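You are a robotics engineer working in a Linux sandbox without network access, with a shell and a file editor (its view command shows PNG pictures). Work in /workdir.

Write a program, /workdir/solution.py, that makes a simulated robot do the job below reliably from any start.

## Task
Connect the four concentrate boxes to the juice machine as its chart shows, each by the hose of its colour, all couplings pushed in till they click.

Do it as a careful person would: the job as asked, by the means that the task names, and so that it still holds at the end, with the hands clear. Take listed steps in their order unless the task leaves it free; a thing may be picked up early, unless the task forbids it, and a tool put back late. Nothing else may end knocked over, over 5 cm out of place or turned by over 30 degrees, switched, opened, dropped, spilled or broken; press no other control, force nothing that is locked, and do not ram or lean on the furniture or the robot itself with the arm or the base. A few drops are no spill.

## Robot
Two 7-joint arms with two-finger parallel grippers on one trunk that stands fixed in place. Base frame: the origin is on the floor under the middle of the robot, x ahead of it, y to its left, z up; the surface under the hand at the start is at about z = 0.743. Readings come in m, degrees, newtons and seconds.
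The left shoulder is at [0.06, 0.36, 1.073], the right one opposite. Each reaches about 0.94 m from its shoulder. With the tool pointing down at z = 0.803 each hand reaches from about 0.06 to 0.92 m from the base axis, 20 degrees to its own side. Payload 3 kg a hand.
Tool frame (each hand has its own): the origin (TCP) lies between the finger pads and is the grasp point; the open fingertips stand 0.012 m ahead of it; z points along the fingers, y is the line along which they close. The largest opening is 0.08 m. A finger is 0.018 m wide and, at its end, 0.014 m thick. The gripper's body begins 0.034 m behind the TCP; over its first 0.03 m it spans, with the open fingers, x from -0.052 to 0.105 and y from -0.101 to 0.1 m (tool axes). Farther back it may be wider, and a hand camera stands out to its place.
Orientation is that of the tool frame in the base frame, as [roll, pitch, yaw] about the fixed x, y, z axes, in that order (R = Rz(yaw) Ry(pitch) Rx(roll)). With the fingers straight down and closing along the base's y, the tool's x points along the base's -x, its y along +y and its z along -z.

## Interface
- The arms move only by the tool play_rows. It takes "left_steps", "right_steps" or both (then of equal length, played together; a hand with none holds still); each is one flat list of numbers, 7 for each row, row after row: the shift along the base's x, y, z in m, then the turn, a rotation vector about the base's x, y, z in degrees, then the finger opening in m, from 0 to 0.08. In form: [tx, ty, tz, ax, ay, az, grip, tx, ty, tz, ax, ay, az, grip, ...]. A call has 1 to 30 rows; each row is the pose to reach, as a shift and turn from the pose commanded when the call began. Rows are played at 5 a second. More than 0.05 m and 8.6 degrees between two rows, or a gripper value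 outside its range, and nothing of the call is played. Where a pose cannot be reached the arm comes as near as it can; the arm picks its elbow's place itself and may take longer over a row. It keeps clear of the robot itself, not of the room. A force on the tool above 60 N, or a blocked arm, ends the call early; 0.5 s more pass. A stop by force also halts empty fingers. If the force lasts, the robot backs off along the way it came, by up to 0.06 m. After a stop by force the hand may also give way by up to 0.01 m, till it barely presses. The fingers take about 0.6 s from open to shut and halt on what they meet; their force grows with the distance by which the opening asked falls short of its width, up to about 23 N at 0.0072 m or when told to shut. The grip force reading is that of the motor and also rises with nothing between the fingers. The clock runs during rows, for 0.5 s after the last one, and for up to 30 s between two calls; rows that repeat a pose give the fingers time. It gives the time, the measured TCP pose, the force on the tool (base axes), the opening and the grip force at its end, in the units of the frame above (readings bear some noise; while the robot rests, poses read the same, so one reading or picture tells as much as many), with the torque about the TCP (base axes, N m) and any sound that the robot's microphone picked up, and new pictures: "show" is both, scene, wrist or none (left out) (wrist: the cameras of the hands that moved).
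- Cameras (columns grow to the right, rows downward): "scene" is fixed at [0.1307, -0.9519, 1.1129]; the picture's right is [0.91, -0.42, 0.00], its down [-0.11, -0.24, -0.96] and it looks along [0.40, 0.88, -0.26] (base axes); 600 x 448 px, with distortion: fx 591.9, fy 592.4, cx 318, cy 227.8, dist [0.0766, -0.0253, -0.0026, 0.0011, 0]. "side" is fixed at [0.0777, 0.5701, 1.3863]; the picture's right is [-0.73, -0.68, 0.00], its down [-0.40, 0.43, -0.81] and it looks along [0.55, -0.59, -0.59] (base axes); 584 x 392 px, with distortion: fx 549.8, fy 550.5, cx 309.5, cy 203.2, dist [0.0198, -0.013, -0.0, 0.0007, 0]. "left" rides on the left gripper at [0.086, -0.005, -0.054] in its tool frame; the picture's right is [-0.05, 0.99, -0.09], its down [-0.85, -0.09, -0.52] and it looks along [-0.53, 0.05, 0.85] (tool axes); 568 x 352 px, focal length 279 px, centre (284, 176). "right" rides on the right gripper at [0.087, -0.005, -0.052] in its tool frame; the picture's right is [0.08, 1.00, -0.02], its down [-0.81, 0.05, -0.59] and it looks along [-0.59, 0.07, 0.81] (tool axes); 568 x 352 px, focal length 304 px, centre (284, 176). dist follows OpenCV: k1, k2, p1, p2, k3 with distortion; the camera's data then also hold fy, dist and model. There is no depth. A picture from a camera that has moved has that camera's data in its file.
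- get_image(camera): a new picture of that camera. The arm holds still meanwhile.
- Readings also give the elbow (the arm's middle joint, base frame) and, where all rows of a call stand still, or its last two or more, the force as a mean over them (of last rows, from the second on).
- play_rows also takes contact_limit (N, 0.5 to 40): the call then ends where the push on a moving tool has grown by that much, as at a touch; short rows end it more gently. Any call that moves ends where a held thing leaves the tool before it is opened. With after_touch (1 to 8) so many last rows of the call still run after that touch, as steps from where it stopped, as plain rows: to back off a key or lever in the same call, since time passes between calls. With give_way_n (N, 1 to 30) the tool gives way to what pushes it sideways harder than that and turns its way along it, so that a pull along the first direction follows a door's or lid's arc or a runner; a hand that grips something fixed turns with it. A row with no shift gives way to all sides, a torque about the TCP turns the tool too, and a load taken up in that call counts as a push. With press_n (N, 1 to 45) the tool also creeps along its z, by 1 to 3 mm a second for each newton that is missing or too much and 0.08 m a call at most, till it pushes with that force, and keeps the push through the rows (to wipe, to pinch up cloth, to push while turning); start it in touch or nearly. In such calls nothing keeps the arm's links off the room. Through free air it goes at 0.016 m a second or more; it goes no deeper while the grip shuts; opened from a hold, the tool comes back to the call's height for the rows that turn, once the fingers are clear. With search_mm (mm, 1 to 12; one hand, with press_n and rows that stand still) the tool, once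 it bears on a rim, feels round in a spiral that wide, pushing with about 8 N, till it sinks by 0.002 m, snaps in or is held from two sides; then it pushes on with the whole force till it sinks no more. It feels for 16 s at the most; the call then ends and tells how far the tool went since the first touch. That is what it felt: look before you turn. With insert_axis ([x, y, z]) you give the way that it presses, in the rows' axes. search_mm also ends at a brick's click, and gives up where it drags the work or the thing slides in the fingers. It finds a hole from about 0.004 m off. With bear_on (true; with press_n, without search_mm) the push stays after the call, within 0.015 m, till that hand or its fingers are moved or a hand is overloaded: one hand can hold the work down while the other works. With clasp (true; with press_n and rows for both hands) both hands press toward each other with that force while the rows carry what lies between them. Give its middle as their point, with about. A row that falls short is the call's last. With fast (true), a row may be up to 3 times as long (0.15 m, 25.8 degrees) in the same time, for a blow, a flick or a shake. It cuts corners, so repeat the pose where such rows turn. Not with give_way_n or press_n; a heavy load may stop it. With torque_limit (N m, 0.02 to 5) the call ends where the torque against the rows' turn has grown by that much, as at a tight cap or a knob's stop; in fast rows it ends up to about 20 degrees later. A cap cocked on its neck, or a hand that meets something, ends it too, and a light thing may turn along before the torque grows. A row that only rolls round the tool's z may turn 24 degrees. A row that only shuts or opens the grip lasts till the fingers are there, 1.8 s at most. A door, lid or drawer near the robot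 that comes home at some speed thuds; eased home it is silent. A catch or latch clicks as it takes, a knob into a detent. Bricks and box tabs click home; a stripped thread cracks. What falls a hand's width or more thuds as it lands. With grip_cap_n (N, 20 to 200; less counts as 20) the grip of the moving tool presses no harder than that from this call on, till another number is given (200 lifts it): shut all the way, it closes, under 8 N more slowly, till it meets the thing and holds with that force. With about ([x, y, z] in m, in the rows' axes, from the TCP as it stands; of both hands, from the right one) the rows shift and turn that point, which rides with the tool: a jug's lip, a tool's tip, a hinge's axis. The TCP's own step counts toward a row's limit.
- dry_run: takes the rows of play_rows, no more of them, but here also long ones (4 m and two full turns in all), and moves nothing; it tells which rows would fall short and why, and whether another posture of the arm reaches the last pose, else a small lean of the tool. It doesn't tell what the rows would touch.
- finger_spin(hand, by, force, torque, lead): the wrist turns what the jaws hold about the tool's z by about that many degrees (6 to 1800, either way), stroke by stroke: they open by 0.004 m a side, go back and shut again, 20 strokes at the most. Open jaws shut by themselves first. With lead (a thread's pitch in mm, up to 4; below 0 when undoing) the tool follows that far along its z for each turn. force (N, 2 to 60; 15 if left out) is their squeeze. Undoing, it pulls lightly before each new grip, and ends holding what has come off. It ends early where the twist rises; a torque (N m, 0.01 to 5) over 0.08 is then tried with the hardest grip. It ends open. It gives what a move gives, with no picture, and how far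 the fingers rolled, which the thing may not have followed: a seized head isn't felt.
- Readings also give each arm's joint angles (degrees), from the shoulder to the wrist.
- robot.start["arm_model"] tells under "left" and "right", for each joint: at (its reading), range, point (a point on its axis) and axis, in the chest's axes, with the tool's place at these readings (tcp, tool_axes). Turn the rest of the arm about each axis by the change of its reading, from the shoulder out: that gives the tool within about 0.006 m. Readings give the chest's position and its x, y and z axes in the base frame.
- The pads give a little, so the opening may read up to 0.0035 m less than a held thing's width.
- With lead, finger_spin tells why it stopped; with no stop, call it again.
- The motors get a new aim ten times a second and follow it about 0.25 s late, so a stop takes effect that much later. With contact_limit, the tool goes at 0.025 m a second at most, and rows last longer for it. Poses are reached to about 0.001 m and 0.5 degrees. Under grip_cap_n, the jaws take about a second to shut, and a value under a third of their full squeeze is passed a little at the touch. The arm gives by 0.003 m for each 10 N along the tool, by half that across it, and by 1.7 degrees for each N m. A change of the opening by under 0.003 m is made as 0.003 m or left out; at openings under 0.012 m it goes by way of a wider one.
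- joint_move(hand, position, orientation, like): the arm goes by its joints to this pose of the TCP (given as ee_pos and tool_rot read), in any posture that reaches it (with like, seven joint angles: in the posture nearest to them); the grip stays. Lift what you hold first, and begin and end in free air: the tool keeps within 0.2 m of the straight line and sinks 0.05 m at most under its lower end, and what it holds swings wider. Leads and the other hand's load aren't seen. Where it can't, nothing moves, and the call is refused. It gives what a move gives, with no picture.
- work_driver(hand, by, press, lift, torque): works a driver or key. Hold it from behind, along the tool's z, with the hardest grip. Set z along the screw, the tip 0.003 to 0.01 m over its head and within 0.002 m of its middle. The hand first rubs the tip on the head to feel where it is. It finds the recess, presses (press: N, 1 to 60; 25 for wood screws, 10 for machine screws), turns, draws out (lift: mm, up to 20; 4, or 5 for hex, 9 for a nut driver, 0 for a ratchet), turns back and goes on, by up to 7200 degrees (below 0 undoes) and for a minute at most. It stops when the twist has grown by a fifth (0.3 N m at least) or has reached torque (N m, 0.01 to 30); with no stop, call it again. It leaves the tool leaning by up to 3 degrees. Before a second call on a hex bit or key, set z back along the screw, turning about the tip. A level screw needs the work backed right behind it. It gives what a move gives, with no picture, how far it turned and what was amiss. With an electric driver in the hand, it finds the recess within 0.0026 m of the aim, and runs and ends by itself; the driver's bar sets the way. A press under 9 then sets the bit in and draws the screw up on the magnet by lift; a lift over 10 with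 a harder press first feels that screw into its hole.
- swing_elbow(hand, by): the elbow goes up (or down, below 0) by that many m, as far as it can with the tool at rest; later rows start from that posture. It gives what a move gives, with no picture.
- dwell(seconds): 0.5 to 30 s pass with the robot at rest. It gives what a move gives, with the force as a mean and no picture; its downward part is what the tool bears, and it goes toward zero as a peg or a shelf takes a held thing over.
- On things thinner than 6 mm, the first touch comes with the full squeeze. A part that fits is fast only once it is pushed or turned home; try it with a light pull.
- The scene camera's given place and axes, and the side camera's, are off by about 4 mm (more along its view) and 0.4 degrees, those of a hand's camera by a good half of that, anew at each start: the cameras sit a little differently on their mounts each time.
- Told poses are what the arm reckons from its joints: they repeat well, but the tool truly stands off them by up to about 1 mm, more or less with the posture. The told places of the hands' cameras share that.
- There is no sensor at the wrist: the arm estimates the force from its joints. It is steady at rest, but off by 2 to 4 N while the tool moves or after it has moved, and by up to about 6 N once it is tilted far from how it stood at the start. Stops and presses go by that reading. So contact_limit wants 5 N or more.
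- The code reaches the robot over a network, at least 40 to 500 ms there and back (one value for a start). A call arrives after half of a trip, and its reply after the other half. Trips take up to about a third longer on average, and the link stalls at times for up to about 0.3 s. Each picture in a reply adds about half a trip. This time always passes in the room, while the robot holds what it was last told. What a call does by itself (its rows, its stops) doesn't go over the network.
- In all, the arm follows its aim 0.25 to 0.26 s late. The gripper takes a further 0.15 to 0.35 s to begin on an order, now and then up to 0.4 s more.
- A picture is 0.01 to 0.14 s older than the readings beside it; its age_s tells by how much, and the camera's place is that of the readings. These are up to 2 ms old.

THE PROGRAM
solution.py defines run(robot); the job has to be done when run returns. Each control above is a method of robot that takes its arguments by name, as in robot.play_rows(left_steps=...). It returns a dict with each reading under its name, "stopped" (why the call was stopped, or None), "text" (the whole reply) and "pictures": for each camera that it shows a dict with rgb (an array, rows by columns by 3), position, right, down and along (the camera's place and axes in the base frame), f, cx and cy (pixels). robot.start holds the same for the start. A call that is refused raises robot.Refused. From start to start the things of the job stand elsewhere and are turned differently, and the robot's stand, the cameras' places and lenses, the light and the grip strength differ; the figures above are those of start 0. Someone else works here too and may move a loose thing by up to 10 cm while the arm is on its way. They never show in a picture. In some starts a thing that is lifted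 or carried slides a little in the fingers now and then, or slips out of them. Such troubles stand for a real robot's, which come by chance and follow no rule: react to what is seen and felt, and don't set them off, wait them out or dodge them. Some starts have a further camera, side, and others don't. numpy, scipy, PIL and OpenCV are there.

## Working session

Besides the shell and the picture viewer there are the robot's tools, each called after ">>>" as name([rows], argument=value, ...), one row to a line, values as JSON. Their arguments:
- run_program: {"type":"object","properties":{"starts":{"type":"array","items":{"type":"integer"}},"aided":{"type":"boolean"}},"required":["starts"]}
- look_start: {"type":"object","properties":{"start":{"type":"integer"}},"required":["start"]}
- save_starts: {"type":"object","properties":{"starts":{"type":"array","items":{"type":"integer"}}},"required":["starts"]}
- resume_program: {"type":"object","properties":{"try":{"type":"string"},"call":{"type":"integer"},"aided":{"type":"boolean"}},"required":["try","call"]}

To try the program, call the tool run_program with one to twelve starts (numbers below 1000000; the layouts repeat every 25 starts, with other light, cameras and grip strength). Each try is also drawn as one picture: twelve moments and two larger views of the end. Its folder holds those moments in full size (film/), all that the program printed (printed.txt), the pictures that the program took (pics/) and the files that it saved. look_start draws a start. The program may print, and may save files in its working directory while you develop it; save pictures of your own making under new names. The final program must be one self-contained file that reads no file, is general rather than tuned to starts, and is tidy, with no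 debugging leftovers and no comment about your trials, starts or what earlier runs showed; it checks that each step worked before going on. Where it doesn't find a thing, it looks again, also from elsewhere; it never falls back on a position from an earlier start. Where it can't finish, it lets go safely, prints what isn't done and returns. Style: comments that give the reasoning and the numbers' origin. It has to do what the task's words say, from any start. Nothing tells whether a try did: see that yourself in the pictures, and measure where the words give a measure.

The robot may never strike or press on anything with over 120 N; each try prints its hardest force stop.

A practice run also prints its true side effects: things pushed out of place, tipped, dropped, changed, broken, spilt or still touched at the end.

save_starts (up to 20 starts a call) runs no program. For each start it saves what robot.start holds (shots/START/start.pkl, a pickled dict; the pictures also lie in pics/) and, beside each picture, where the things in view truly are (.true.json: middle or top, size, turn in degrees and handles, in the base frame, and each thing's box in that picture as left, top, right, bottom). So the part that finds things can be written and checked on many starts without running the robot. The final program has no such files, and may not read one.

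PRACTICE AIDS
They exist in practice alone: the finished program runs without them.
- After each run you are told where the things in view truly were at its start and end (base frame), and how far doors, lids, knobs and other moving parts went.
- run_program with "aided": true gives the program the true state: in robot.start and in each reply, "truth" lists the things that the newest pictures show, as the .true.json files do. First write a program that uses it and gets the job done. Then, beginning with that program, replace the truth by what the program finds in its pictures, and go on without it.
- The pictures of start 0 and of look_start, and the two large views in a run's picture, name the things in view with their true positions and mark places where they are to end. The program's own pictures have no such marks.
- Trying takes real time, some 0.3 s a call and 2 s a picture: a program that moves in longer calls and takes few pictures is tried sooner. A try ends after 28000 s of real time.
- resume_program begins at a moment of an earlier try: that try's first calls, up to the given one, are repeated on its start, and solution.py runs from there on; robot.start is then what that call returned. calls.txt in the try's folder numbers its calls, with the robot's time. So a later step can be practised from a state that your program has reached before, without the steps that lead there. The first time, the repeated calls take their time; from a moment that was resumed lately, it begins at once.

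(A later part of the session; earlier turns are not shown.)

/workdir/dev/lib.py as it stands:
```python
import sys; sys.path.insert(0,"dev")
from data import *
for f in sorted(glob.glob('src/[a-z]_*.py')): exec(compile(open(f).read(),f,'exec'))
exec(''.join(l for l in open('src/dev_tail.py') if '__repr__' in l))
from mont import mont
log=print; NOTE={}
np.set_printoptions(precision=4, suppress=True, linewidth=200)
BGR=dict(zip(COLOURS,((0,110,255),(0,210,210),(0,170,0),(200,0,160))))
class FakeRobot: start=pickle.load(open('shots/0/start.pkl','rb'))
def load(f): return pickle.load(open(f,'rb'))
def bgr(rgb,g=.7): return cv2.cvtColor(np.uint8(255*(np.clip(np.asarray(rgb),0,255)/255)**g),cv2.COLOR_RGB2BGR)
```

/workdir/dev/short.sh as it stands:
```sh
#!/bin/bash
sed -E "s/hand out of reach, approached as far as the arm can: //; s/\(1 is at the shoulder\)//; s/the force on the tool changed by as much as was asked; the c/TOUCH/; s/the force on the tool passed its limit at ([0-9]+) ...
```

```bash
cd /workdir && cat src/f_grip.py src/c_move.py
```

```text
# ------------------------------------------------------------------------------ planning grips

# The pads have to cover half of the hexagon, or it pivots between them. Leaning as far as the table
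# lets the camera, the gripper's lug then stays 4 mm short of a box when the coupling is home.
PLUG_TILT, PLUG_GRIP = 30, np.array([-0.012, 0, 0.0065])
OPENING = HEX_WIDTH + 0.016  # enough for the cameras' error; any wider takes neighbours along


@dataclass
class Grip:
    hand: str
    pose: Pose
    opening: float  # 0 for a rake with the shut fingertips
    set_down: Pose = None  # only for a grip that moves an end to where it can be taken for plugging
    lift: float = 0.0
    part: int = None  # of the hose that is lifted, counted in 4 cm from the hexagon; -1 is the nipple


def plug_pose(hole, depth, y=0.0, z=0.0):
    """The tool pose that holds a coupling's nipple so deep in a hole."""
    return Pose(hole.world(PLUG_GRIP + [depth - NIPPLE_LENGTH - HEX_LENGTH / 2, y, z]), hole.heading, PLUG_TILT)


def tightness(bench, hand, at, heading, tilt):
    """From 0 to 1 as poses come within 3 cm of an obstacle or of the arm's limits; inf beyond."""
    margin = np.minimum(hand_room(at, heading, tilt, bench.obstacles()) - 0.006,
                        bench.arms.access(hand, at, heading, tilt) + bench.daring())
    return np.where(margin > 0, ramp(margin, 0.03, 0), np.inf)


def clutter(bench, colour, at, heading, half_length, half_width):
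    """How many cm of hose of other colours lie in a rectangle round each place."""
    patch = grid(steps(-half_length, half_length, 0.003), steps(-half_width, half_width, 0.003), 0).reshape(-1, 3)
    points = at[:, None] * [1, 1, 0] + turned(patch, heading[:, None]) + HOSE_WIDTH * UP
    paint = ramp(paint_at(bench.views, set(COLOURS) - {colour}, points), 0.15, 0.6)
    return 100 * paint.sum(1) * 0.003 ** 2 / HOSE_WIDTH


def meets_coupling(bench, end, at, heading, tilt, opening):
    """Whether the fingers would land on another coupling, or the camera of a leaning hand, which
    rides 0.1 m behind them and 1 cm up."""
    parts = ((-HEX_LENGTH / 2, HEX_LENGTH / 2, HEX_WIDTH / 2), (0, HEX_LENGTH / 2 + NIPPLE_LENGTH, 0.004))
    others = [rectangle(coupling.origin, coupling.heading, *part)
              for other, coupling in bench.loose.items() if other != end for part in parts] + [CABINET]
    fingers = gap(rectangle(at, heading, -0.01, 0.014, opening / 2 + 0.014), others)
    camera = gap(rectangle(at, heading, -0.115, -0.085, 0.018), others)
    return (fingers < 0) | (camera < 0) & (tilt == PLUG_TILT)


def plug_trouble(bench, end, hand, place, heading, spare=0.0):
    """How awkward it is to plug couplings that lie so; above 1 it won't do."""
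    arms, hole, side = bench.arms, bench.hole(end), bench.side(end)
    at = place + turned(PLUG_GRIP, heading) + PLUG_GRIP[2] * UP
    # Turning the coupling the other way round to its hole would put a loop into the hose.
    no_loop = np.abs(side * arms.unwound(hand, at, heading) - 90) < 180
    reached = arms.reserve(hand, hole.world([-0.02, 0, 0]), hole.heading, PLUG_TILT) > -bench.daring()
    trouble = (0.5 + 50 * spare) * tightness(bench, hand, at, heading, PLUG_TILT) + 2 * (overhang(at) > 0)
    trouble += clutter(bench, end.colour, place, heading, 0.024 + spare, 0.031 + spare)
    trouble += meets_coupling(bench, end, at, heading, PLUG_TILT, OPENING)
    return np.where(no_loop & reached, trouble, np.inf)


def plug_grip(bench, end):
    """The grip that takes an end straight to its hole, or None. It may be a little askew, since the
    closing fingers turn the coupling into line. One that was tried in vain isn't tried again."""
    def is_new(pose):
        return all(np.linalg.norm(old.pose.at - pose.at) > 0.008 or abs(wrap(old.pose.heading - pose.heading)) > 14
                   for old in bench.tried[end])

    hole = bench.hole(end)
    coupling = bench.loose.get(end, hole)
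    midway = (coupling.origin + hole.origin) / 2
    hands = sorted(HANDS, key=lambda hand: np.linalg.norm(bench.arms.shoulder(hand) - midway))
    if end not in bench.loose:
        pose = plug_pose(hole, 0.006)
        return Grip(hands[0], pose, OPENING) if end in bench.half_in and is_new(pose) else None
    for skew, hand in itertools.product((0, -10, 10, -20, 20), hands):
        pose = Pose(coupling.world(PLUG_GRIP), coupling.heading + skew, PLUG_TILT)
        place = Frame(pose.at, pose.heading).world([-PLUG_GRIP])
        if is_new(pose) and plug_trouble(bench, end, hand, place, np.array([pose.heading]), abs(skew) / 5000) < 1:
            return Grip(hand, pose, OPENING + abs(skew) / 2500)
    return None


def fingertip_drop(tilt):
    """How far the fingertips reach below the TCP."""
    return 0.012 * np.cos(np.radians(tilt)) + 0.009 * np.sin(np.radians(tilt))


def holds(bench, end, hose):
    """Ways to take hold of an end, as (cost, index of the hose's point, skew, grip): by the hexagon,
    the nipple or the hose, also askew and with the fingers less far apart."""
    index = np.array([0, 0, *range(4, min(len(hose) - 2, 35), 2)])
    seen = np.where(index, paint_at(bench.views, [end.colour], hose[None, index])[0] > 0.1, end in bench.loose)
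    seen &= overhang(hose[index]) < 0.01
    along = heading_of(hose[np.maximum(index - 1, 0)] - hose[index + 1])
    places, part = hose[index] * [1, 1, 0], index // 4
    places[1], part[1] = places[0] + (HEX_LENGTH / 2 + 0.011) * direction(along[0]), -1
    lift = 0.08 + np.minimum(index, 16) / 400  # a hose that drags low sweeps the others along
    styles = ((0, OPENING), (0, 0.025), (-20, 0.042), (20, 0.042), (-40, 0.052), (40, 0.052))
    for hand, tilt, flip, (skew, opening) in itertools.product(HANDS, (5, PLUG_TILT), (0, 180), styles):
        heading, at = along + flip + skew, places + (fingertip_drop(tilt) + 0.0005) * UP
        beside = clutter(bench, end.colour, at, heading, 0.015, opening / 2 + 0.014)
        cost = tightness(bench, hand, at, heading, tilt) + (skew / 36) ** 2 + tilt / 100 + index / 8
        cost += np.minimum(beside, 3) * np.where(part, 1.5, 0.4) + 0.4 * (opening < OPENING)
        cost += 5 * meets_coupling(bench, end, at, heading, tilt, opening) + (part < 0) * (1.5 + abs(skew))
        # Another hose between the fingers would come along, unless they shut on the thicker hexagon.
        cost += 4 * ramp(clutter(bench, end.colour, at, heading, 0.009, opening / 2), 0.3, 1.2) * (part != 0)
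        # That is also tall enough to be gripped over the top of a hose that lies beside it.
        at[0, 2] += HOSE_WIDTH * (beside[0] > 0.3)
        for i in np.flatnonzero(seen & np.isfinite(cost)):
            yield cost[i], index[i], skew, Grip(hand, Pose(at[i], heading[i], tilt), opening, None, lift[i], part[i])


def foresee(hose, index, shift, twist):
    """For shifts of a held point of a hose: how the hose turns there, how far it is drawn along, and
    where its end comes to lie and head. The hose swings about a point 0.3 m further on. A short end
    rides along with the hand and keeps 70 % of a further twist; a long one droops and follows as a
    trailer does, on a tractrix."""
    held, anchor, tail = hose[index], hose[min(index + 30, len(hose) - 1)], hose[0] - hose[index]
    turn = wrap(heading_of(held + shift - anchor) - heading_of(held - anchor))
    drawn = np.linalg.norm(held + shift - anchor, axis=1) - np.linalg.norm(held - anchor)
    aside = np.radians(wrap(heading_of(tail) - heading_of(-shift)))
    fading = np.exp(-100 * np.linalg.norm(shift, axis=1) / max(index, 1))
    trailing = np.degrees(2 * np.arctan(np.tan(aside / 2) * fading) - aside)
    end_turn = turn + 0.7 * twist + ramp(index, 10, 22) * (trailing - turn)
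    return turn + twist, drawn, held + shift + turned(tail, end_turn), heading_of(hose[0] - hose[1]) + end_turn


def resting_place(bench, end, hose, index, skew, grip):
    """The best pose in which to let go of a hold, and its cost."""
    twists = [0] if index else steps(-60, 60, 30)
    moves = grid(steps(-0.21, 0.21, 0.015), steps(-0.22, 0.22, 0.02), twists).reshape(-1, 3)
    shift, twist = moves * [1, 1, 0], moves[:, 2]
    turn, drawn, place, facing = foresee(hose, index, shift, twist)
    at, heading = grip.pose.at + shift, grip.pose.heading - skew + turn
    cost = np.linalg.norm(shift, axis=1) / 0.2 + (twist / 40) ** 2 + tightness(bench, grip.hand, at, heading, grip.pose.tilt)
    # Nothing may fall: a long end is hard to foresee, and the other end may have to be drawn up.
    tied = end.other in bench.plugged
    cost += overhang(place, (0.045 if tied else 0.07) + index / 600) / 0.012 + index * np.maximum(-shift[:, 0], 0)
    if not tied and end.other not in bench.loose and overhang(hose[-1]):
        cost += np.maximum(HOSE_LENGTH - len(hose) / 100 - drawn, 0) / 0.02
    # A hose is too stiff to be shoved, now or later on the way back to its hole: it would spring
    # back, make a loop or push its other end over the edge.
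    side = bench.side(end)
    beyond = side * place[:, 1] - max(side * hose[0, 1], side * bench.hole(end).origin[1] + 0.1)
    cost += np.maximum(drawn / 0.1, -drawn / 0.025) + np.maximum(beyond, 0) / 0.08
    start = bench.arms.unwound(grip.hand, grip.pose.at, grip.pose.heading)
    possible = np.abs(bench.arms.unwound(grip.hand, at, heading) - start) < 150
    possible &= (np.linalg.norm(place - hose[0], axis=1) > 0.025) & (overhang(at, 0.03) == 0)
    if tied:
        possible &= np.linalg.norm(at - bench.hole(end.other).origin, axis=1) < HOSE_LENGTH - index / 100
    possible &= cost < cost[possible].min(initial=np.inf) + 7
    if not possible.any():
        return np.inf, None
    trouble = [plug_trouble(bench, end, hand, place[possible], facing[possible], 0.015) for hand in HANDS]
    cost = cost[possible] + 2 * np.minimum(np.min(trouble, 0), 8)
    return cost.min(), Pose(at[possible][cost.argmin()], heading[possible][cost.argmin()], grip.pose.tilt)


def rakes(bench, end, hose):
    """Ways to draw an end forward with the shut fingertips, as (cost, grip). Edge on, the hand gets
    behind a hose that lies too near the boxes for it to close across it."""
    distances = steps(0, 0.16, 0.01)
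    places = hose[0] - np.outer(distances, direction(0))
    distance = distances[np.argmax(gap(rectangle(places, 0, 0, 0, 0), bench.obstacles()) > 0.13)]
    index = np.arange(min(len(hose) - 1, 16) if distance > 0.02 else 0)
    along, behind = heading_of(hose[index] - hose[index + 1]), np.where(index < 4, 0.024, 0.015)[:, None]
    for hand, heading, tilt in itertools.product(HANDS, (0, -15, 15, -30, 30), (12, 25)) if len(index) else ():
        at = hose[index] * [1, 1, 0] + behind * direction(heading) + (fingertip_drop(tilt) + 0.0012) * UP
        headings = np.full(len(index), heading)
        cost = 2.8 + tightness(bench, hand, at, headings, tilt) + index / 5 + tilt / 50 + abs(heading) / 60
        cost += np.minimum(clutter(bench, end.colour, at, headings, 0.012, 0.018), 3)
        cost += 5 * meets_coupling(bench, end, at, headings, tilt, 0) + (wrap(along - heading - 90, 180) / 30) ** 2
        for i in np.flatnonzero(np.isfinite(cost) & (np.abs(wrap(along, 180)) > 35)):
            pose = Pose(at[i], heading, tilt)
            yield cost[i], Grip(hand, pose, 0, pose.shifted(-(distance + 0.01) * direction(0)))


def freeing_grip(bench, end):
    """A grip that moves an end to where it can be taken for plugging, or None. Holds like those
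    tried before count as worse."""
    def doubted(options):
        def doubt(grip):
            return sum(2 * (np.linalg.norm(old.pose.at - grip.pose.at) < 0.025) + 0.7 * (old.part == grip.part)
                       for old in bench.tried[end])

        return sorted(((cost + doubt(grip), *rest, grip) for cost, *rest, grip in options), key=lambda option: option[0])

    hose, kinds = bench.hose(end), set()
    (least, best), *_ = doubted(rakes(bench, end, hose)) or [(np.inf, None)]
    if best: log('  rake %.2f' % least, best)  #dev
    for cost, index, skew, grip in doubted(holds(bench, end, hose)):
        forward = direction(grip.pose.heading) @ (hose[index] - hose[index + 1]) > 0
        kind = (grip.part, grip.hand, forward)
        if kind not in kinds and cost + 0.5 < least:  # hardly any move costs less than that
            kinds.add(kind)
            more, grip.set_down = resting_place(bench, end, hose, index, skew, grip)
            if cost + more < least:
                log('  hold %.2f + %.2f at %d skew %d of %d' % (cost, more, index, skew, len(hose)))  #dev
                best, least = grip, cost + more
    return best


# ------------------------------------------------------------------------------------ moving

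FINGERS_DOWN = Rotation.from_euler("y", 180, degrees=True)
GIVE, SIDE_GIVE = 0.00034, 0.00015  # how far a leaning hand yields to a level push, and aside; m per N
OVER_BOXES, TRAVEL_HEIGHT = 0.16, 0.25  # from where the gripper's body, and the whole hand, clears them


@dataclass
class Pose:
    """A tool pose. The fingers point down and lean by tilt toward the heading, by roll to its
    left; they close across the heading, and the camera trails behind."""
    at: np.ndarray
    heading: float
    tilt: float = 0.0
    roll: float = 0.0

    @property
    def rotation(self):
        angles = [self.heading, -self.tilt, self.roll]
        return Rotation.from_euler("ZYX", angles, degrees=True) * FINGERS_DOWN

    def shifted(self, by):
        return Pose(self.at + by, self.heading, self.tilt, self.roll)

    def at_height(self, z):
        return self.shifted((z - self.at[2]) * UP)

    def upright(self, z):
        """With the fingers straight down and the hand over the same ground. The arm travels and
        turns like this: a leaning hand takes the wrist through its straight pose, where it flips."""
        return Pose(self.at - self.tilt / 1000 * direction(self.heading), self.heading).at_height(z)

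    def way_to(self, goal, step):
        """Poses up to the goal, at most step m and 8 degrees apart (a row may turn 8.6)."""
        start, end = (np.array([*pose.at, pose.heading, pose.tilt, pose.roll]) for pose in (self, goal))
        change = end - start
        turn = np.hypot(abs(change[3]) + abs(change[5]), change[4])
        count = int(max(np.linalg.norm(change[:3]) / step, turn / 8)) + 1
        return [Pose(row[:3], *row[3:]) for row in np.linspace(start, end, count + 1)[1:]]


def camera_pose(place, heading, tilt):
    """The tool pose that puts the hand's camera at a place."""
    pose = Pose(np.asarray(place), heading, tilt)
    return pose.shifted(-pose.rotation.apply([0.086, -0.005, -0.053]))


def camera_outline(at, heading, tilt):
    return rectangle(at, heading, -0.12 - tilt / 1000, -0.03, 0.048)


def hand_room(at, heading, tilt, obstacles):
    """How far a low hand stays off some obstacles. Its outline from above was found by touch: the
    wide body, a lug in front of it and the camera behind; higher up, the wrist leans out further."""
    parts = (rectangle(at, heading, -0.035 - tilt / 900, 0.03 - tilt / 1100, 0.102),
             rectangle(at, heading, 0, 0.053 - tilt / 1000, 0.025),
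             camera_outline(at, heading, tilt))
    wrist = rectangle(at, heading + 180 * (tilt >= 0), abs(tilt) / 600, 0.07 + abs(tilt) / 220, 0.07)
    return np.min([gap(part, obstacles) for part in parts] + [gap(wrist, [CABINET])], 0)


class Arms:
    """The robot, moved by poses in a frame, with its latest readings."""

    def __init__(self, robot):
        self.robot, self.last = robot, robot.start
        self.model = robot.start["arm_model"]
        self.frame = Frame(np.zeros(3))
        self.opening = dict.fromkeys(HANDS, 0.08)
        self.heard = {"snap": 0, "pop": 0}  # couplings that went home, and that came off

    def pose(self, hand):
        rotation = Rotation.from_euler("xyz", self.last[f"{hand}_tool_rot"], degrees=True)
        heading, pitch, roll = (rotation * FINGERS_DOWN.inv()).as_euler("ZYX", degrees=True)
        at = self.frame.local(self.last[f"{hand}_ee_pos"])
        return Pose(at, self.unwound(hand, at, heading - self.frame.heading), -pitch, roll)

    def gap(self, hand):
        return self.last[f"{hand}_finger_gap"]

    def force(self, hand):
        return self.frame.axes @ self.last[f"{hand}_force"]

    def shoulder(self, hand):
        return self.frame.local(np.add(self.last["chest position"], self.model[hand]["point"][0]))

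    def easy_heading(self, hand, at):
        """The heading at which the wrist's last joint is in mid range: with the fingers down, that
        joint reads the heading less the bearing from the shoulder, mirrored on the right."""
        return HANDS[hand] * np.mean(self.model[hand]["range"][-1]) + heading_of(at - self.shoulder(hand))

    def unwound(self, hand, at, heading):
        """The same heading, as the number that the wrist gets to without passing its limit."""
        easy = self.easy_heading(hand, at)
        return easy + wrap(heading - easy)

    def reserve(self, hand, at, heading, tilt):
        """How far inside the arm's reach poses lie, in m; a degree of the wrist counts as 1 mm.
        The lengths and angles are those of the arm's model, with the elbow up."""
        lean = np.radians(tilt)
        flange = at - 0.207 * (np.sin(lean) * direction(heading) - np.cos(lean) * UP)
        twist = np.abs(wrap(heading - self.easy_heading(hand, flange)))
        span = flange - self.shoulder(hand)
        outward = np.arctan(np.tan(lean) * np.cos(np.radians(heading - heading_of(span))))
        ahead = np.hypot(span[..., 0], span[..., 1]) - 0.088 * np.cos(outward)
        down = 0.088 * np.sin(outward) - span[..., 2]
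        stretch = np.hypot(ahead, down)  # to the wrist, by an upper arm of 0.327 and a forearm of 0.393
        slope = np.arctan2(down, ahead) + np.arccos(np.minimum(1, (stretch + 0.0475 / stretch) / 0.786))
        bend = np.degrees(slope + outward) + 12 - 90  # backward, from the forearm's axis
        return np.min([0.703 - stretch, stretch - 0.22, (152 - twist) / 1000, (28 - bend) / 1000], 0)

    def access(self, hand, at, heading, tilt):
        """The reserve at poses and, for low ones, at the upright poses that the hand comes down from."""
        over = (at - tilt / 1000 * direction(heading)) * [1, 1, 0] + TRAVEL_HEIGHT * UP
        above = np.where(at[..., 2] < OVER_BOXES, self.reserve(hand, over, heading, 0), np.inf)
        return np.minimum(self.reserve(hand, at, heading, tilt), above)

    def play(self, paths, step=0.045, hold=0, **options):
        """Take each hand through its poses, then rest for hold rows. False if one fell short."""
        rows = {}
        for hand, path in paths.items():
            rows[hand] = [self.pose(hand)]
            for goal in path:
                goal = Pose(goal.at, self.unwound(hand, goal.at, goal.heading), goal.tilt, goal.roll)
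                rows[hand] += rows[hand][-1].way_to(goal, step)
        count = max(map(len, rows.values())) + hold
        # 20 rows a call keep its whole turn under the 180 degrees that a rotation vector can tell.
        for first in range(1, count, 20):
            call = {}
            for hand, poses in rows.items():
                poses = poses + poses[-1:] * (count - len(poses))
                start = poses[first - 1]
                call[f"{hand}_steps"] = [
                    float(number) for pose in poses[first:first + 20] for number in (
                        *(pose.at - start.at) @ self.frame.axes,
                        *(pose.rotation * start.rotation.inv()).as_rotvec(degrees=True) @ self.frame.axes,
                        self.opening[hand])]
            self.last = self.robot.play_rows(**call, **options)
            trace_call(self, paths, options, first + 20 >= count)  #dev
            for sound, line in itertools.product(self.heard, self.last["text"].splitlines()):
                self.heard[sound] += "heard" in line and sound in line
            if self.last["stopped"] or "out of reach" in self.last["text"]:
                return False
        return True

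    def move(self, hand, *path, **options):
        return self.play({hand: path}, **options)

    def feel(self, hand, *path):
        """Move slowly, as is due among things, and stop at a touch or a taut hose."""
        return self.move(hand, *path, step=0.02, contact_limit=11)

    def grip(self, hand, opening):
        self.opening[hand] = opening
        self.move(hand, hold=1)

    def untwist(self, hand, pose):
        """Rows let the upper arm and forearm drift about their own axes, in the end to their limits.
        In free air, take up a pose with a posture like the one at the start."""
        twists = np.take(self.last[f"{hand}_joint angles"], [2, 4])
        miss = self.pose(hand).at - pose.at
        if (np.abs(twists).max() > 25 or np.linalg.norm(miss) > 0.01) and max(miss[0], -miss[2]) < 0.12:
            rotation = Pose(pose.at, pose.heading + self.frame.heading, pose.tilt).rotation
            with contextlib.suppress(self.robot.Refused):
                self.last = self.robot.joint_move(
                    hand=hand, position=self.frame.world(pose.at).tolist(),
                    orientation=rotation.as_euler("xyz", degrees=True).tolist(), like=self.model[hand]["at"])
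            log('  untwist', hand, twists); trace_call(self, {hand: [pose]}, {})  #dev

    def settle_wrist(self, hand):
        """A leaning hand's wrist is nearly straight. If the forearm is rolled far as well, it locks and
        the hand strays from its rows. The roll is least where the elbow stands highest."""
        if abs(self.last[f"{hand}_joint angles"][4]) > 35:
            with contextlib.suppress(self.robot.Refused):
                self.last = self.robot.swing_elbow(hand=hand, by=0.03)
            log('NOTE elbow'); trace_call(self, {hand: []}, {})  #dev

    def picture(self, hand):
        reply = self.robot.get_image(camera=hand)
        trace_picture(self, hand, reply)  #dev
        return reply["pictures"][hand]
```

```bash
cd /workdir && cat dev/sum.sh dev/seg.sh; sed -n 1,40p dev/top.py; sed -n 1,40p dev/tr.py; ls runs | tail -13; ls runs/052_start701 | head
```

```text
#!/bin/bash
# one line per step of each try
for d in runs/$1*; do echo "== $d $(grep -oE 'real [0-9:]+' $d/log.txt | sed -n '1p;$p' | tr '\n' ' ') untwist $(grep -c untwist $d/log.txt) reach $(grep -c 'out of reach' $d/log.txt)"
python - $d <<'PY'
import sys,re
out=[];c=''
for l in open(sys.argv[1]+'/log.txt'):
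    m=re.match(r'  c(\d+)',l)
    if m: c=m[1]
    if l.startswith('plan'): out.append('P'+l[5:6].strip())
    elif l.startswith('NEXT'): w=l.split(); out.append('| c%s %s'%(c,'none' if w[1]=='None' else w[1][0]+w[1].split('/')[1][0]))
    elif l.startswith('GRIP'): out.append(l.split()[1][0].upper()+('rake' if 'rake' in l else 'free' if '->' in l else ''))
    elif l.startswith('take failed'): out.append('TAKE!')
    elif l.startswith('  depth'): out.append('+' if 'True' in l else '-')
    elif l.startswith('plug') and 'NONE' in l: out.append('NONE!')
    elif l.startswith('closer') and '[]' in l: out.append('GONE!')
    elif l.startswith('NOTE'): out.append(l[5:].strip())
    elif 'out of reach' in l: out.append('reach%s!'%c)
    elif 'passed its limit' in l: out.append('OVER%s!'%c)
    elif re.search('left the|slip|thud',l): out.append('slip%s!'%c)
print(' '.join(out))
PY
done
#!/bin/bash
# log lines of a try from one call to another
awk -v a=$2 -v b=$3 '{ if (match($1,/^c[0-9]+$/)) c=substr($1,2)+0; if (c>=a && c<=b) print }' runs/$1/log.txt | sed -E 's/ real [0-9:]+ picture//; s/ t[0-9]+\.[0-9] / /; s/([ [-])0\./\1./g' | dev/short.sh ${4:-200}
# python dev/top.py RUNDIR first last [cols] : rectified overviews before each step, with the grips
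from lib import *
import re,os
d='runs/'+sys.argv[1]; L=open(d+'/log.txt').read().split('\n'); pics=[]; st=[]
for l in L:
    m=re.search(r'picture (p\d+_\w+)',l)
    if m: pics.append(m[1])
    if l.startswith('NEXT'): st.append([pics[-2:],l])
    if l.startswith('GRIP'): st[-1][1]=' '.join(st[-1][1].split()[:2])+l[4:]
st.append([pics[-2:],'NEXT end'])
S=float(os.environ.get('S',.0028)); ims=[]
xs,ys=-steps(-.03,.42,S),-steps(-.6,.6,S); G=grid(xs,ys,.008); px=lambda x,y:(int((.6-y)/S),int((.03-x)/S))
for n,(ps,l) in list(enumerate(st))[int(sys.argv[2]):int(sys.argv[3])+1]:
    P=[load(f'{d}/{p}.pkl') for p in ps]; fr=Frame(*P[0]['note']['machine']); V=[View(p['pic'],fr,p['note']['casts'][q[5:]]) for p,q in zip(P,ps)]
    im=np.ascontiguousarray(bgr(np.where((G[...,1]>0)[...,None],V[0].read(G),V[1].read(G)),.85))
    q=[tuple(map(float,m)) for m in re.findall(r'\((\S+) (\S+) \S+ h',l)]
    if q: cv2.circle(im,px(*q[0]),6,(0,0,255),1)
    if len(q)>1: cv2.arrowedLine(im,px(*q[0]),px(*q[1]),(0,0,255),1)
    cv2.putText(im,'%d %s'%(n,' '.join(l.split()[1:3])),(3,im.shape[0]-4),0,.42,(0,255,255),1); ims.append(im)
mont(ims,'view/a.png',int(sys.argv[4]) if len(sys.argv)>4 else 3,1)
# python dev/tr.py RUNDIR words n1 n2 .. : true places (machine frame) of things in some pictures
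from lib import *
for n in sys.argv[3:]:
    f=glob.glob('runs/%s/p%03d_*.pkl'%(sys.argv[1],int(n)))[0]; p=load(f); fr=Frame(*p['note']['machine'])
    print(n,[(t['name'][:10],*fr.local(t['centre']).round(3).tolist(),round(float(wrap(t['yaw']+90-fr.heading))),t['tilt']) for t in p['truth'] if 'yaw' in t and any(w in t['name'] for w in sys.argv[2].split(','))])
051_start406
052_start701
052_start711
052_start713
052_start718
052_start723
052_start803
052_start805
052_start806
052_start808
052_start810
052_start816
052_start824
calls.txt
film
film.png
log.txt
p001_left.pkl
p002_right.pkl
p003_left.pkl
p004_right.pkl
p005_left.pkl
p006_right.pkl
```

```bash
cd /workdir && dev/sum.sh 052_start701; dev/sum.sh 052_start711; dev/sum.sh 052_start723
```

```text
== runs/052_start701 real 01:31:01 real 02:03:00  untwist 5 reach 0
Po Py Po Py Pg Pp | c71 ob Lfree | c85 ob L - - - - - OVER103! + | c114 om Rrake | c126 om Rfree | c141 om L - - - + | c164 pb R - - - - + | c191 pm Rfree | c205 pm Lfree | c219 pm Lrake | c231 pm Lfree | c245 pm Lfree | c260 pm Lrake | c272 pm Lfree | c287 pm L - - - - + | c309 yb Rfree | c323 yb R - - - - + | c350 ym Rfree | c364 ym R - - - - + | c386 gb R - - - + | c414 gm Rfree hooked hooked hooked hooked | c437 none | c443 none | c449 none | c455 none
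== runs/052_start711 real 01:31:02 real 01:51:59  untwist 3 reach 2
Pg Py Po | c48 ob Lfree | c63 ob L - - - - + | c90 om R - - - - + | c113 pb Rfree | c127 pb R - - OVER141! - + | c153 pm Lfree | c167 pm R - - - - - - + hooked reach192! reach193! unseen {purple/box} | c196 yb R - - - OVER212! + unseen {purple/box} | c223 ym R - - - - + unseen {purple/box} | c247 gb L - - - - + unseen {purple/box} | c275 gm L - - + unseen {purple/box} | c297 none
== runs/052_start723 real 01:31:52 real 02:02:44  untwist 5 reach 0
Po Pp Po Py Po Pg Po Po Po Po | c109 ob Lfree | c124 ob L - - - - - + | c153 om Rrake | c165 om Rfree | c179 om L - - + | c200 gb Lrake | c212 gb Lfree | c226 gb R - - - - OVER243! - OVER244! - OVER245! - OVER246! - OVER247! - regrip - - - regrip NONE! | c275 gb Lfree | c290 gb Rfree | c304 pb R - - - - - - - OVER324! + slip332! | c335 pm L - - - - + | c358 yb Rfree | c372 yb R - - - - - + | c402 ym R - - - + | c424 none | c430 none | c437 none | c443 none
```

```bash
cd /workdir && cd dev && cd .. && PYTHONPATH=dev python dev/top.py 052_start701 17 20 2 && dev/seg.sh 052_start701 410 445 220
```

```text
Traceback (most recent call last):
  File "/workdir/dev/top.py", line 2, in <module>
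    from lib import *
  File "/workdir/dev/lib.py", line 3, in <module>
    for f in sorted(glob.glob('src/[a-z]_*.py')): exec(compile(open(f).read(),f,'exec'))
                                                  ~~~~^^^^^^^^^^^^^^^^^^^^^^^^^^^^^^^^^^
  File "src/a_head.py", line 6, in <module>
    import cv2
ModuleNotFoundError: No module named 'cv2'
```

View /workdir/view/a.png

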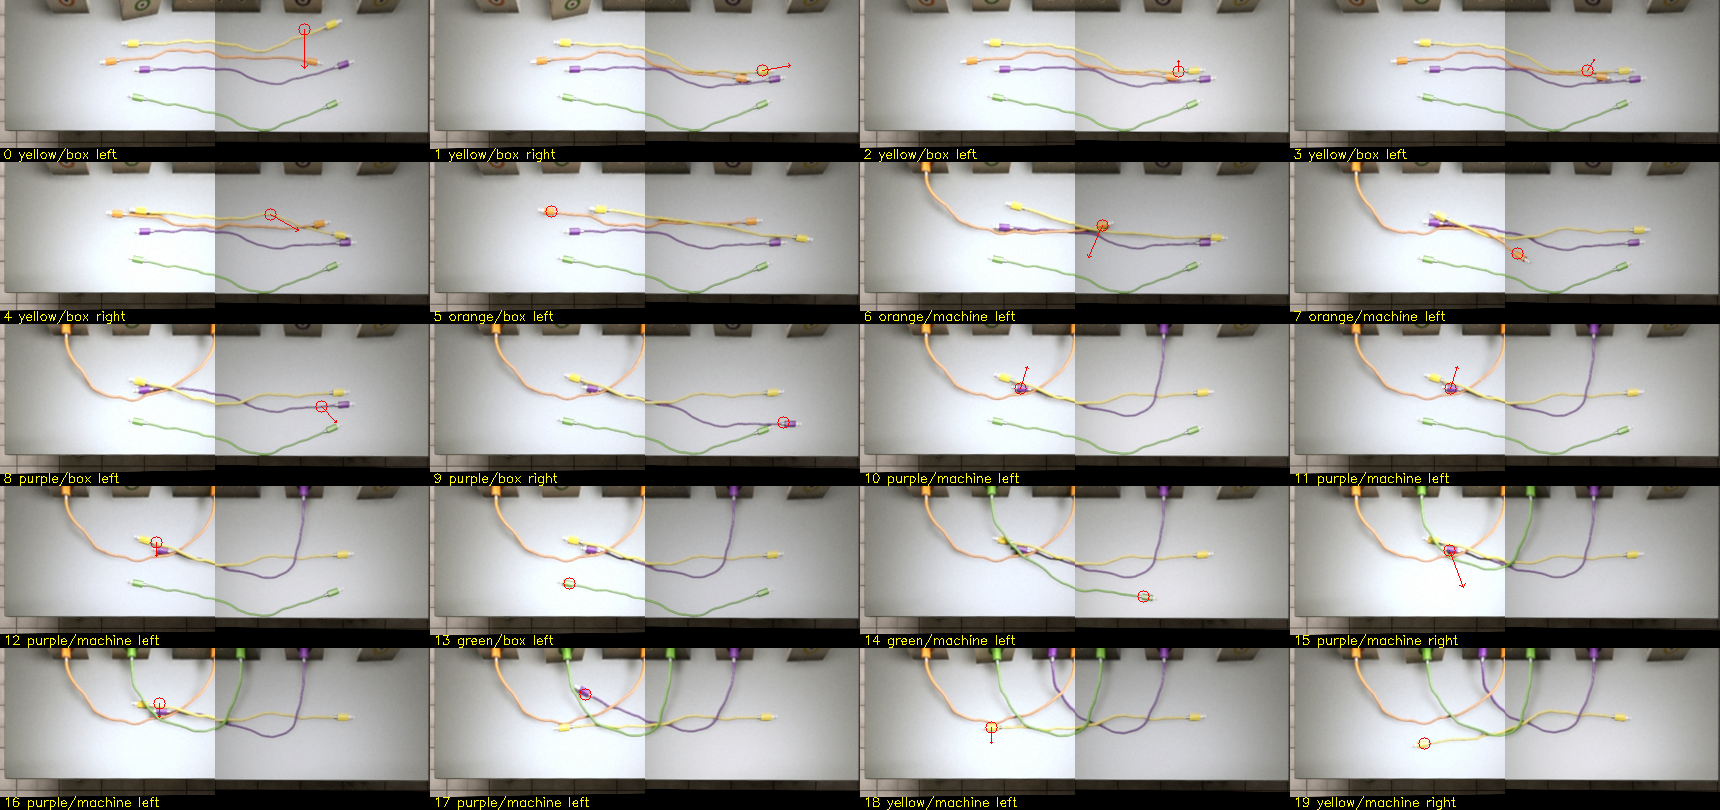

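```bash
cd /workdir && python dev/top.py 052_start701 17 20 2 && dev/seg.sh 052_start701 410 445 220
```

```text
 c410 r [-.1201 .2285 .3104] 0 0 0 F [-.4,-1.1,-2.0] g .0342 J -32 22 79 36 {cl11} 
 c411 l [-.2807 .2752 .4366] 0 -7 0 F [-1.2,-1.6,2.4] g .0798 J -5 0 82 17 
 c411 r [-.2803 -.2644 .4365] 0 -7 0 F [-1.8,-1.2,-.5] g .0802 J -39 -21 90 30 
 untwist right [-39.1 -21.4]
 c412 r [-.2811 -.2648 .4366] -0 -7 -0 F [-1.3,-.5,.8] g .0802 J 2 1 84 5 
 c413 p074_left
 c414 p075_right
 filled .99* 1.00* 1.00* 1.00* .00 1.00* 1.00* 1.00*
couplings green ['0.72 -.194 -.246 -90','0.50 -.186 .014 -90','0.50 -.194 -.100 90']
 hold .32 + 5.42 at 0 skew 0 of 52
 hold .73 + 4.44 at 0 skew 20 of 52
NEXT green/machine right (-.194 -.246 .0132 h-70 t5) -> (-.119 -.166 .0132 h-41 t5)
 c415 r [-.1953 -.2409 .25 ] -70 -0 0 F [-1.2,-1.2,1.3] g .0802 J 16 4 46 75 
 c415 l [-.3924 .6292 .4646] -0 -0 -0 F [-.3,-2.5,3.3] g .0798 J -31 -18 84 -17 
 c416 p076_right
closer green/machine ['0.71 -.198 -.251 -90']
 hold .18 + 5.34 at 0 skew 0 of 52
 hold .59 + 4.07 at 0 skew 20 of 52
GRIP right (-.198 -.251 .0132 h-70 t5) -> (-.123 -.171 .0132 h-41 t5)
 c417 r [-.1998 -.2466 .2504] -70 -0 0 F [-1.2,-.2,2.4] g .0422 J 16 4 46 74 
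 c417 l [-.3917 .629 .4644] 0 -0 -0 F [-.9,-1.3,3.9] g .0798 J -31 -18 84 -16 
 c418 r [-.1978 -.2513 .0376] -70 5 0 F [-.8,-2.1,1.5] g .0422 J 3 -26 13 100 {cl11} 
 c419 r [-.1981 -.2512 .0141] -70 5 0 F [.1,.6,1.7] g .0422 J 0 -28 10 103 {cl7} 
 c420 r [-.1981 -.2512 .0141] -70 5 0 F [.3,.7,1.7] g .0171 J 0 -28 10 103 ['IN -1 -7']
 c421 r [-.1274 -.1675 .0931] -41 0 -0 F [-1.5,-2.2,-.3] g .0171 J 21 -17 29 69 {cl11} ['IN -2 -6']
 c422 r [-.1226 -.1709 .0378] -41 5 0 F [-1.7,-.5,-.9] g .0171 J 11 -28 20 78 {cl11} ['IN -1 -6']
 c423 r [-.123 -.1714 .0148] -41 5 -0 F [-1.8,-.6,1.9] g .0171 J 9 -30 18 80 {cl7} ['IN -1 -6']
 c424 r [-.1231 -.1714 .0149] -41 5 -0 F [-1.8,-.5,2.0] g .0422 J 9 -30 18 80 
 c425 r [-.1266 -.1687 .2081] -41 -0 1 F [.3,-4.2,-3.2] g .0422 J 26 -5 42 60 {cl11} TOUCH 
NOTE hooked
 c426 r [-.0859 -.2032 .0261] -41 5 -1 F [-1.2,.8,-1.0] g .0422 J 12 -29 23 75 {cl11} 
 c427 r [-.0895 -.2007 .2319] -42 -1 0 F [-1.2,-3.0,-5.8] g .0422 J 25 -5 48 56 {cl11} TOUCH 
NOTE hooked
 c428 r [-.0905 -.133 .0269] -41 6 -1 F [-1.0,-1.1,-.4] g .0422 J 12 -29 25 82 {cl11} 
 c429 r [-.0945 -.1304 .2385] -41 0 0 F [1.2,-2.9,-3.1] g .0422 J 27 -7 49 64 {cl11} TOUCH 
NOTE hooked
 c430 r [-.1552 -.2077 .0266] -42 5 -0 F [2.3,.2,-.2] g .0422 J 9 -34 15 81 {cl11} 
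 c431 r [-.1595 -.2041 .1603] -41 -0 1 F [.4,.4,-.8] g .0422 J 27 -6 33 58 {cl11} TOUCH 
NOTE hooked
 c432 r [-.1609 -.1388 .0246] -41 5 -1 F [-.5,-1.7,.9] g .0422 J 11 -34 18 89 {cl11} 
 c433 r [-.1789 -.1393 .4 ] -42 5 -1 F [-.1,-1.9,1.0] g .0422 J 24 0 67 60 {cl11} 
 c434 r [-.2499 -.1394 .4002] -41 5 -1 F [.0,-2.4,.8] g .0422 J 23 5 68 59 {cl11} 
 c435 l [-.2812 .2761 .4369] 0 -7 0 F [-1.4,-.4,3.4] g .0798 J -4 0 82 17 
 c435 r [-.2811 -.2643 .4368] 0 -7 0 F [-.4,-.7,.2] g .0802 J 2 1 84 5 
 c436 p077_left
 c437 p078_right
 filled 1.00* 1.00* 1.00* .88* .00 1.00* 1.00* .38*
couplings green ['0.73 -.060 -.212 -90','0.48 -.036 .220 0','0.48 -.058 -.128 90']
NEXT None None
 c438 l [-.2616 .2753 .4746] -0 17 0 F [.5,-.5,-.8] g .0798 J -1 -6 61 20 
 c438 r [-.2625 -.2652 .4747] -0 17 0 F [-.1,-.8,-.6] g .0802 J 2 0 64 5 
 c439 p079_left
 c440 p080_right
boxes .91 h73 .069 .354 3 | .89 h134 .068 .231 1 | .86 h328 .030 -.226 3 | .91 h100 .071 -.346 -9
 c441 l [-.3228 .354 .4976] 0 -6 -0 F [-.6,.1,3.1] g .0798 J -9 -2 92 11 
 c441 r [-.3213 -.1847 .4967] 0 -7 -0 F [-.9,-2.5,-.6] g .0802 J 9 6 94 14 
 c442 p081_left
 c443 p082_right
 filled .96* .99* 1.00* 1.00* .00 1.00* 1.00* 1.00*
couplings green ['0.79 -.062 -.214 -90','0.53 -.036 .214 0','0.49 -.064 -.172 90']
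NEXT None None
 c444 l [-.2613 .2752 .4738] -0 16 0 F [-2.2,-1.2,2.1] g .0798 J -1 -6 61 20 
 c444 r [-.2626 -.2655 .4748] 0 17 0 F [-1.3,-.1,.0] g .0802 J 2 0 64 5 
 c445 p083_left
```

View /workdir/view/a.png

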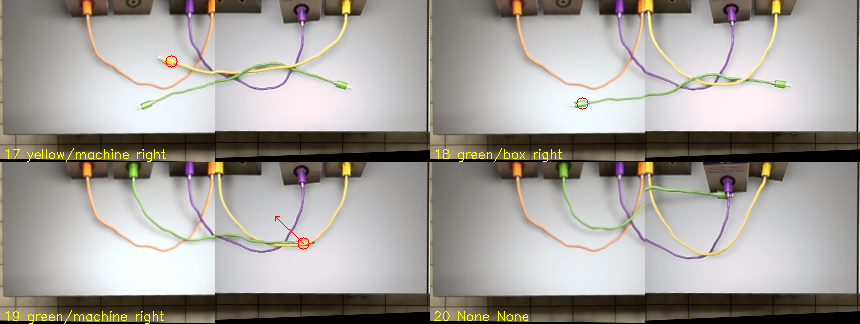

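```bash
cd /workdir && ls runs/052_start701/film; python dev/tr.py 052_start701 "box" 74 78
```

```text
00_0s.png
01_65s.png
02_117s.png
03_178s.png
04_263s.png
05_406s.png
06_517s.png
07_717s.png
08_999s.png
09_1251s.png
10_1475s.png
11_1668s.png
74 []
78 []
```

```bash
cd /workdir && dev/seg.sh 052_start711 138 197 200; python - <<'E'
import sys; sys.path.insert(0,'dev')
from lib import *
p=load(sorted(glob.glob('runs/052_start711/p0*.pkl'))[20]); print([t['name'] for t in p['truth']])
E
```

```text
 c138 r [-.0618 -.2182 .0568] 0 30 -0 F [-.7,2.1,-2.1] g .0175 J -11 -15 -5 28 {cl7} TOUCH ['IN 10 -7']
 c139 r [-.051 -.2161 .057 ] 0 29 -1 F [-.2,2.2,-4.8] g .0175 J -10 -15 -2 27 {pr18,se6} SANK; the comm ['went: [.0106,.0019,.0]','IN 10 -7']
 depth [.016 .0024 .0005] False slack .0020
 c140 r [-.0494 -.2154 .0564] -1 30 -0 F [-7.8,-.7,1.2] g .0175 J -11 -14 -3 29 ['IN 10 -8']
 depth [ .0176 .0031 -.0001] False slack .0020
 c141 r [-.0467 -.2187 .0567] 1 29 -0 F [-3.1,-.4,-1.0] g .0175 J -8 -15 -1 25 OVER60 ['IN 10 -7']
 depth [ .0203 -.0002 .0002] False slack .0020
 c142 r [-.0455 -.2172 .0561] -0 30 0 F [-4.9,-2.1,.4] g .0175 J -10 -14 -3 27 ['heard: snap','IN 9 -7']
 depth [ .0215 .0013 -.0004] True slack .0020
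plug purple/box CLICK
 c143 r [-.0455 -.2172 .0562] 0 30 0 F [4.4,1.2,-3.1] g .0175 J -10 -14 -3 26 ['IN 9 -7']
 c144 r [-.0484 -.2115 .056 ] -3 31 -0 F [11.5,-8.5,-2.2] g .0175 J -14 -12 -3 30 MISS .006 {cl25} ['IN 10 -7']
 c145 r [-.051 -.218 .0561] 2 30 0 F [8.7,6.2,-4.2] g .0175 J -8 -15 -4 25 MISS .009 {cl25} ['IN 10 -7']
 c146 r [-.0511 -.217 .0562] 0 30 0 F [7.7,5.5,-5.4] g .0175 J -10 -14 -4 26 {cl25} ['IN 10 -7']
 c147 r [-.0511 -.217 .0563] 1 30 -0 F [.2,1.1,-3.4] g .0343 J -10 -14 -4 26 
 c148 r [-.0937 -.2197 .086 ] 0 30 -0 F [.0,.8,-3.3] g .0343 J -14 -14 -6 27 {cl11} 
 c149 r [-.0937 -.2196 .0859] 0 30 -0 F [.3,.9,-2.7] g .0343 J -14 -14 -6 27 
 c150 r [-.1236 -.22 .3102] -0 -0 -0 F [-.6,-.6,-2.3] g .0343 J 5 -1 63 11 {cl11} 
 c151 l [-.2813 .2763 .4371] 0 -7 0 F [-.4,1.7,-1.1] g .0799 J 3 2 84 12 
 c151 r [-.2813 -.2643 .4375] 0 -7 0 F [-1.8,-1.0,-1.0] g .0799 J 3 2 84 7 
 c152 p028_left
 c153 p029_right
 filled .98* 1.00* .00 .00 .00 .00 .00 1.00*
couplings yellow ['0.95 -.272 .334 105','0.88 -.190 -.226 -75','0.71 .054 .002 -180']
couplings purple ['0.92 -.172 .172 75','0.58 -.202 .084 90','0.55 -.056 -.222 -180']
couplings green ['0.91 -.250 .140 60','0.84 -.264 -.378 -60','0.53 -.348 -.112 -120']
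 hold .42 + .89 at 0 skew 0 of 52
NEXT purple/machine left (-.172 .172 .0202 h-105 t5) -> (-.292 .192 .0202 h-82 t5)
 c154 l [-.171 .1755 .2501] -105 -0 -0 F [-1.1,2.8,.4] g .0799 J 6 -1 54 -83 
 c154 r [-.3916 -.527 .4539] -0 -0 0 F [.0,2.7,-1.3] g .0799 J -15 -8 81 -21 
 c155 p030_left
closer purple/machine ['0.93 -.175 .172 78']
 hold .15 + 1.15 at 0 skew 0 of 52
GRIP left (-.175 .172 .0132 h-102 t5) -> (-.295 .192 .0132 h-79 t5)
 c156 l [-.174 .1771 .25 ] -102 -0 0 F [.4,2.5,.6] g .0337 J 6 -1 53 -80 
 c156 r [-.3923 -.5266 .4538] 0 0 -0 F [2.3,.1,-1.5] g .0799 J -15 -8 81 -21 
 c157 l [-.1746 .1723 .0383] -102 5 -0 F [.0,1.6,.7] g .0337 J 7 1 28 -84 {cl11} 
 c158 l [-.1747 .1721 .0129] -102 5 -0 F [-1.1,-.9,.5] g .0337 J 7 1 26 -84 {cl7} 
 c159 l [-.1748 .172 .0128] -102 5 -0 F [-1.6,-1.0,1.1] g .0175 J 7 1 26 -84 ['IN -3 -6']
 c160 l [-.2956 .1969 .093 ] -79 -0 0 F [1.5,1.4,-1.1] g .0175 J 2 -1 24 -55 {cl11} ['IN -3 -6']
 c161 l [-.2956 .1916 .0388] -79 5 -0 F [.2,1.3,1.8] g .0175 J 6 7 13 -63 {cl11} ['IN -4 -6']
 c162 l [-.295 .1918 .0152] -79 5 -0 F [-1.3,1.2,2.6] g .0175 J 6 7 10 -63 {cl7} ['IN -3 -6']
 c163 l [-.2949 .192 .0147] -79 5 0 F [-.9,2.0,1.7] g .0347 J 6 7 9 -64 
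 c164 l [-.2961 .1969 .3103] -79 -0 -0 F [-.9,.7,-1.8] g .0347 J 1 0 57 -56 {cl11} 
 c165 l [-.2807 .2754 .4366] -0 -7 -0 F [.2,.4,-.1] g .0795 J 2 2 84 12 
 c165 r [-.2813 -.2651 .4365] -0 -7 -0 F [.1,-1.0,-1.6] g .0799 J 6 2 84 7 
 c166 p031_left
 c167 p032_right
 filled .97* 1.00* .00 .00 .00 .00 .00 1.00*
couplings yellow ['0.94 -.272 .334 105','0.89 -.190 -.226 -75','0.73 .056 .002 -180']
couplings purple ['0.87 -.328 .168 150','0.56 -.156 .018 90','0.55 -.056 -.222 -180']
couplings green ['0.92 -.250 .140 60','0.83 -.264 -.378 -60','0.52 -.280 -.340 120']
NEXT purple/machine right (-.318 .162 .0155 h150 t30)
 c168 r [-.2915 .1469 .28 ] 150 -0 0 F [-.2,-1.0,-.3] g .0799 J 25 -10 62 -95 
 c168 l [-.3926 .5732 .454 ] 0 0 -0 F [-1.0,1.2,.7] g .0795 J -21 -11 82 -17 
 c169 r [-.2911 .1459 .2496] 150 -0 0 F [.5,-.1,-1.4] g .0799 J 25 -11 59 -95 
 c169 l [-.3925 .5733 .4539] 0 0 -0 F [.7,1.6,.7] g .0795 J -21 -11 82 -17 
 c170 p033_right
closer purple/machine ['0.91 -.331 .177 144']
GRIP right (-.321 .170 .0155 h134 t30)
 c171 r [-.3005 .1487 .2506] 134 -0 0 F [-.4,-.6,-1.3] g .0376 J 23 -10 58 -79 
 c171 l [-.3919 .5736 .4538] 0 0 -0 F [-.5,.5,-.1] g .0795 J -21 -11 82 -17 
 c172 r [-.3216 .1701 .0404] 134 30 -0 F [.1,-2.4,.9] g .0376 J 36 3 35 -99 {cl11} 
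 c173 r [-.321 .17 .0153] 134 30 0 F [1.3,-1.0,.4] g .0376 J 35 2 34 -99 {cl7} 
 c174 r [-.3211 .17 .0153] 134 30 0 F [1.4,-1.1,.6] g .0188 J 35 2 34 -99 ['IN 11 -5']
 c175 r [-.1502 .1018 .1005] 31 0 0 F [-.3,1.3,-2.1] g .0188 J -1 1 51 4 {cl11} ['IN 11 -5']
 c176 r [-.059 .0872 .0713] -0 30 0 F [-.8,.1,-2.0] g .0188 J -23 -1 19 44 {cl11} ['IN 11 -5']
 c177 r [-.0581 .0871 .0575] -0 30 0 F [.4,-.5,-1.8] g .0188 J -22 -1 19 43 {cl11} ['IN 11 -5']
 c178 r [-.0398 .087 .057 ] 0 30 0 F [1.1,2.0,-1.9] g .0185 J -21 -1 21 43 {cl7} TOUCH ['IN 11 -4']
 c179 r [-.0386 .0871 .058 ] 1 28 -1 F [-6.2,3.0,-6.6] g .0182 J -19 -1 24 41 {pr18,se6} ['went: [.0014,-.0001,.001]','IN 11 -5']
 depth [ .0044 -.0003 .0015] False slack .0000
 c180 r [-.0374 .0875 .0566] -0 30 0 F [-12.7,.6,-4.8] g .0182 J -21 -1 21 43 ['IN 11 -5']
 depth [.0056 .0001 .0001] False slack .0000
 c181 r [-.0358 .0877 .0556] 3 32 -5 F [-3.5,1.9,-10.0] g .0182 J -25 -4 22 45 {pr18,se6} ['went: [.0014,.0001,-.001]','IN 11 -4']
 depth [ .0072 .0003 -.0009] False slack .0000
 c182 r [-.0344 .0874 .0556] -0 29 -1 F [-4.3,2.6,-8.2] g .0185 J -21 -2 24 43 ['IN 9 -4']
 depth [ .0086 . -.0009] False slack .0000
 c183 r [-.0314 .087 .0549] -0 30 -0 F [-7.2,2.0,-7.5] g .0182 J -21 -2 22 43 ['IN 8 -4']
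 depth [ .0116 -.0004 -.0016] False slack .0000
 c184 r [-.0288 .0873 .0542] 0 30 0 F [-4.6,1.0,-7.1] g .0182 J -20 -2 22 42 ['IN 9 -4']
 depth [ .0142 -.0001 -.0023] False slack .0000
 c185 r [-.026 .0874 .0539] 0 30 0 F [-5.1,-.7,-6.3] g .0182 J -20 -2 22 42 ['heard: snap','IN 8 -4']
 depth [ .017 . -.0026] True slack .0000
plug purple/machine CLICK
 c186 r [-.026 .0873 .0538] 0 30 0 F [4.1,1.6,-6.2] g .0182 J -20 -2 22 42 ['IN 8 -4']
 c187 r [-.026 .0875 .0555] 1 30 -1 F [-.4,1.5,-.4] g .034 J -20 -2 23 42 
 c188 r [-.0522 .0876 .0727] -0 32 1 F [4.7,3.4,-4.0] g .0337 J -22 -3 17 45 {cl11} TOUCH 
 c189 r [-.0501 .0886 .0725] 0 32 2 F [1.7,3.2,-2.9] g .038 J -22 -3 16 44 
 c190 r [-.0559 .0874 .0821] -0 26 1 F [5.3,1.1,-3.8] g .038 J -18 -1 25 40 {cl11} TOUCH 
NOTE hooked
 c191 r [-.0223 .089 .0832] 0 31 1 F [-2.1,-1.4,-1.3] g .038 J -20 -2 22 42 {cl11} TOUCH 
 c192 r [-.0553 .0876 .2302] -0 -0 -0 F [-1.3,.1,-1.7] g .038 J -6 5 86 31 MISS .103 {cl11} ['right row 9 (row 9: the arm is stretched; short by .02 m and .0 degrees)']
 c193 r [-.0568 .0871 .2397] -0 -0 -0 F [.1,-1.1,-.1] g .038 J -6 5 87 31 MISS .251 {cl11} ['right row 1 (row 1: the arm is stretched; short by .01 m and .0 degrees)']
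 c194 l [-.2806 .2752 .437 ] 0 -7 0 F [-2.1,1.1,.0] g .0795 J 1 1 84 12 
 c194 r [-.2806 -.2639 .4362] -0 -7 0 F [-1.0,-.6,1.4] g .0799 J -7 0 84 10 
 c195 p034_left
 c196 p035_right
 filled .92* 1.00* .00 .00 .00 .00 .94* .00*
NOTE unseen {purple/box}
couplings yellow ['0.94 -.272 .334 105','0.92 -.194 -.226 -75','0.62 .056 .000 -180']
couplings purple ['0.51 .066 .030 -30','0.50 .006 -.028 135','0.49 -.016 .020 -90']
couplings green ['0.92 -.248 .140 60','0.83 -.264 -.378 -60','0.52 -.348 -.110 -120']
NEXT yellow/box right (-.197 -.214 .0155 h-75 t30)
 c197 r [-.2049 -.1864 .2513] -75 0 0 F [-.5,1.3,-1.0] g .0799 J 0 0 51 91 
 c197 l [-.3922 .5738 .4535] 0 0 -0 F [-1.0,1.1,.4] g .0795 J -21 -11 82 -18 
['orange hose', 'orange coupling', 'orange coupling', 'green hose', 'green coupling', 'green coupling', 'purple hose', 'purple coupling', 'purple coupling', 'yellow hose', 'yellow coupling', 'yellow coupling']
```

```bash
cd /workdir && python dev/top.py 052_start711 4 7 2; ls runs/052_start711/film
```

```text
00_0s.png
01_34s.png
02_91s.png
03_121s.png
04_162s.png
05_211s.png
06_301s.png
07_395s.png
08_497s.png
09_620s.png
10_873s.png
11_1045s.png
```

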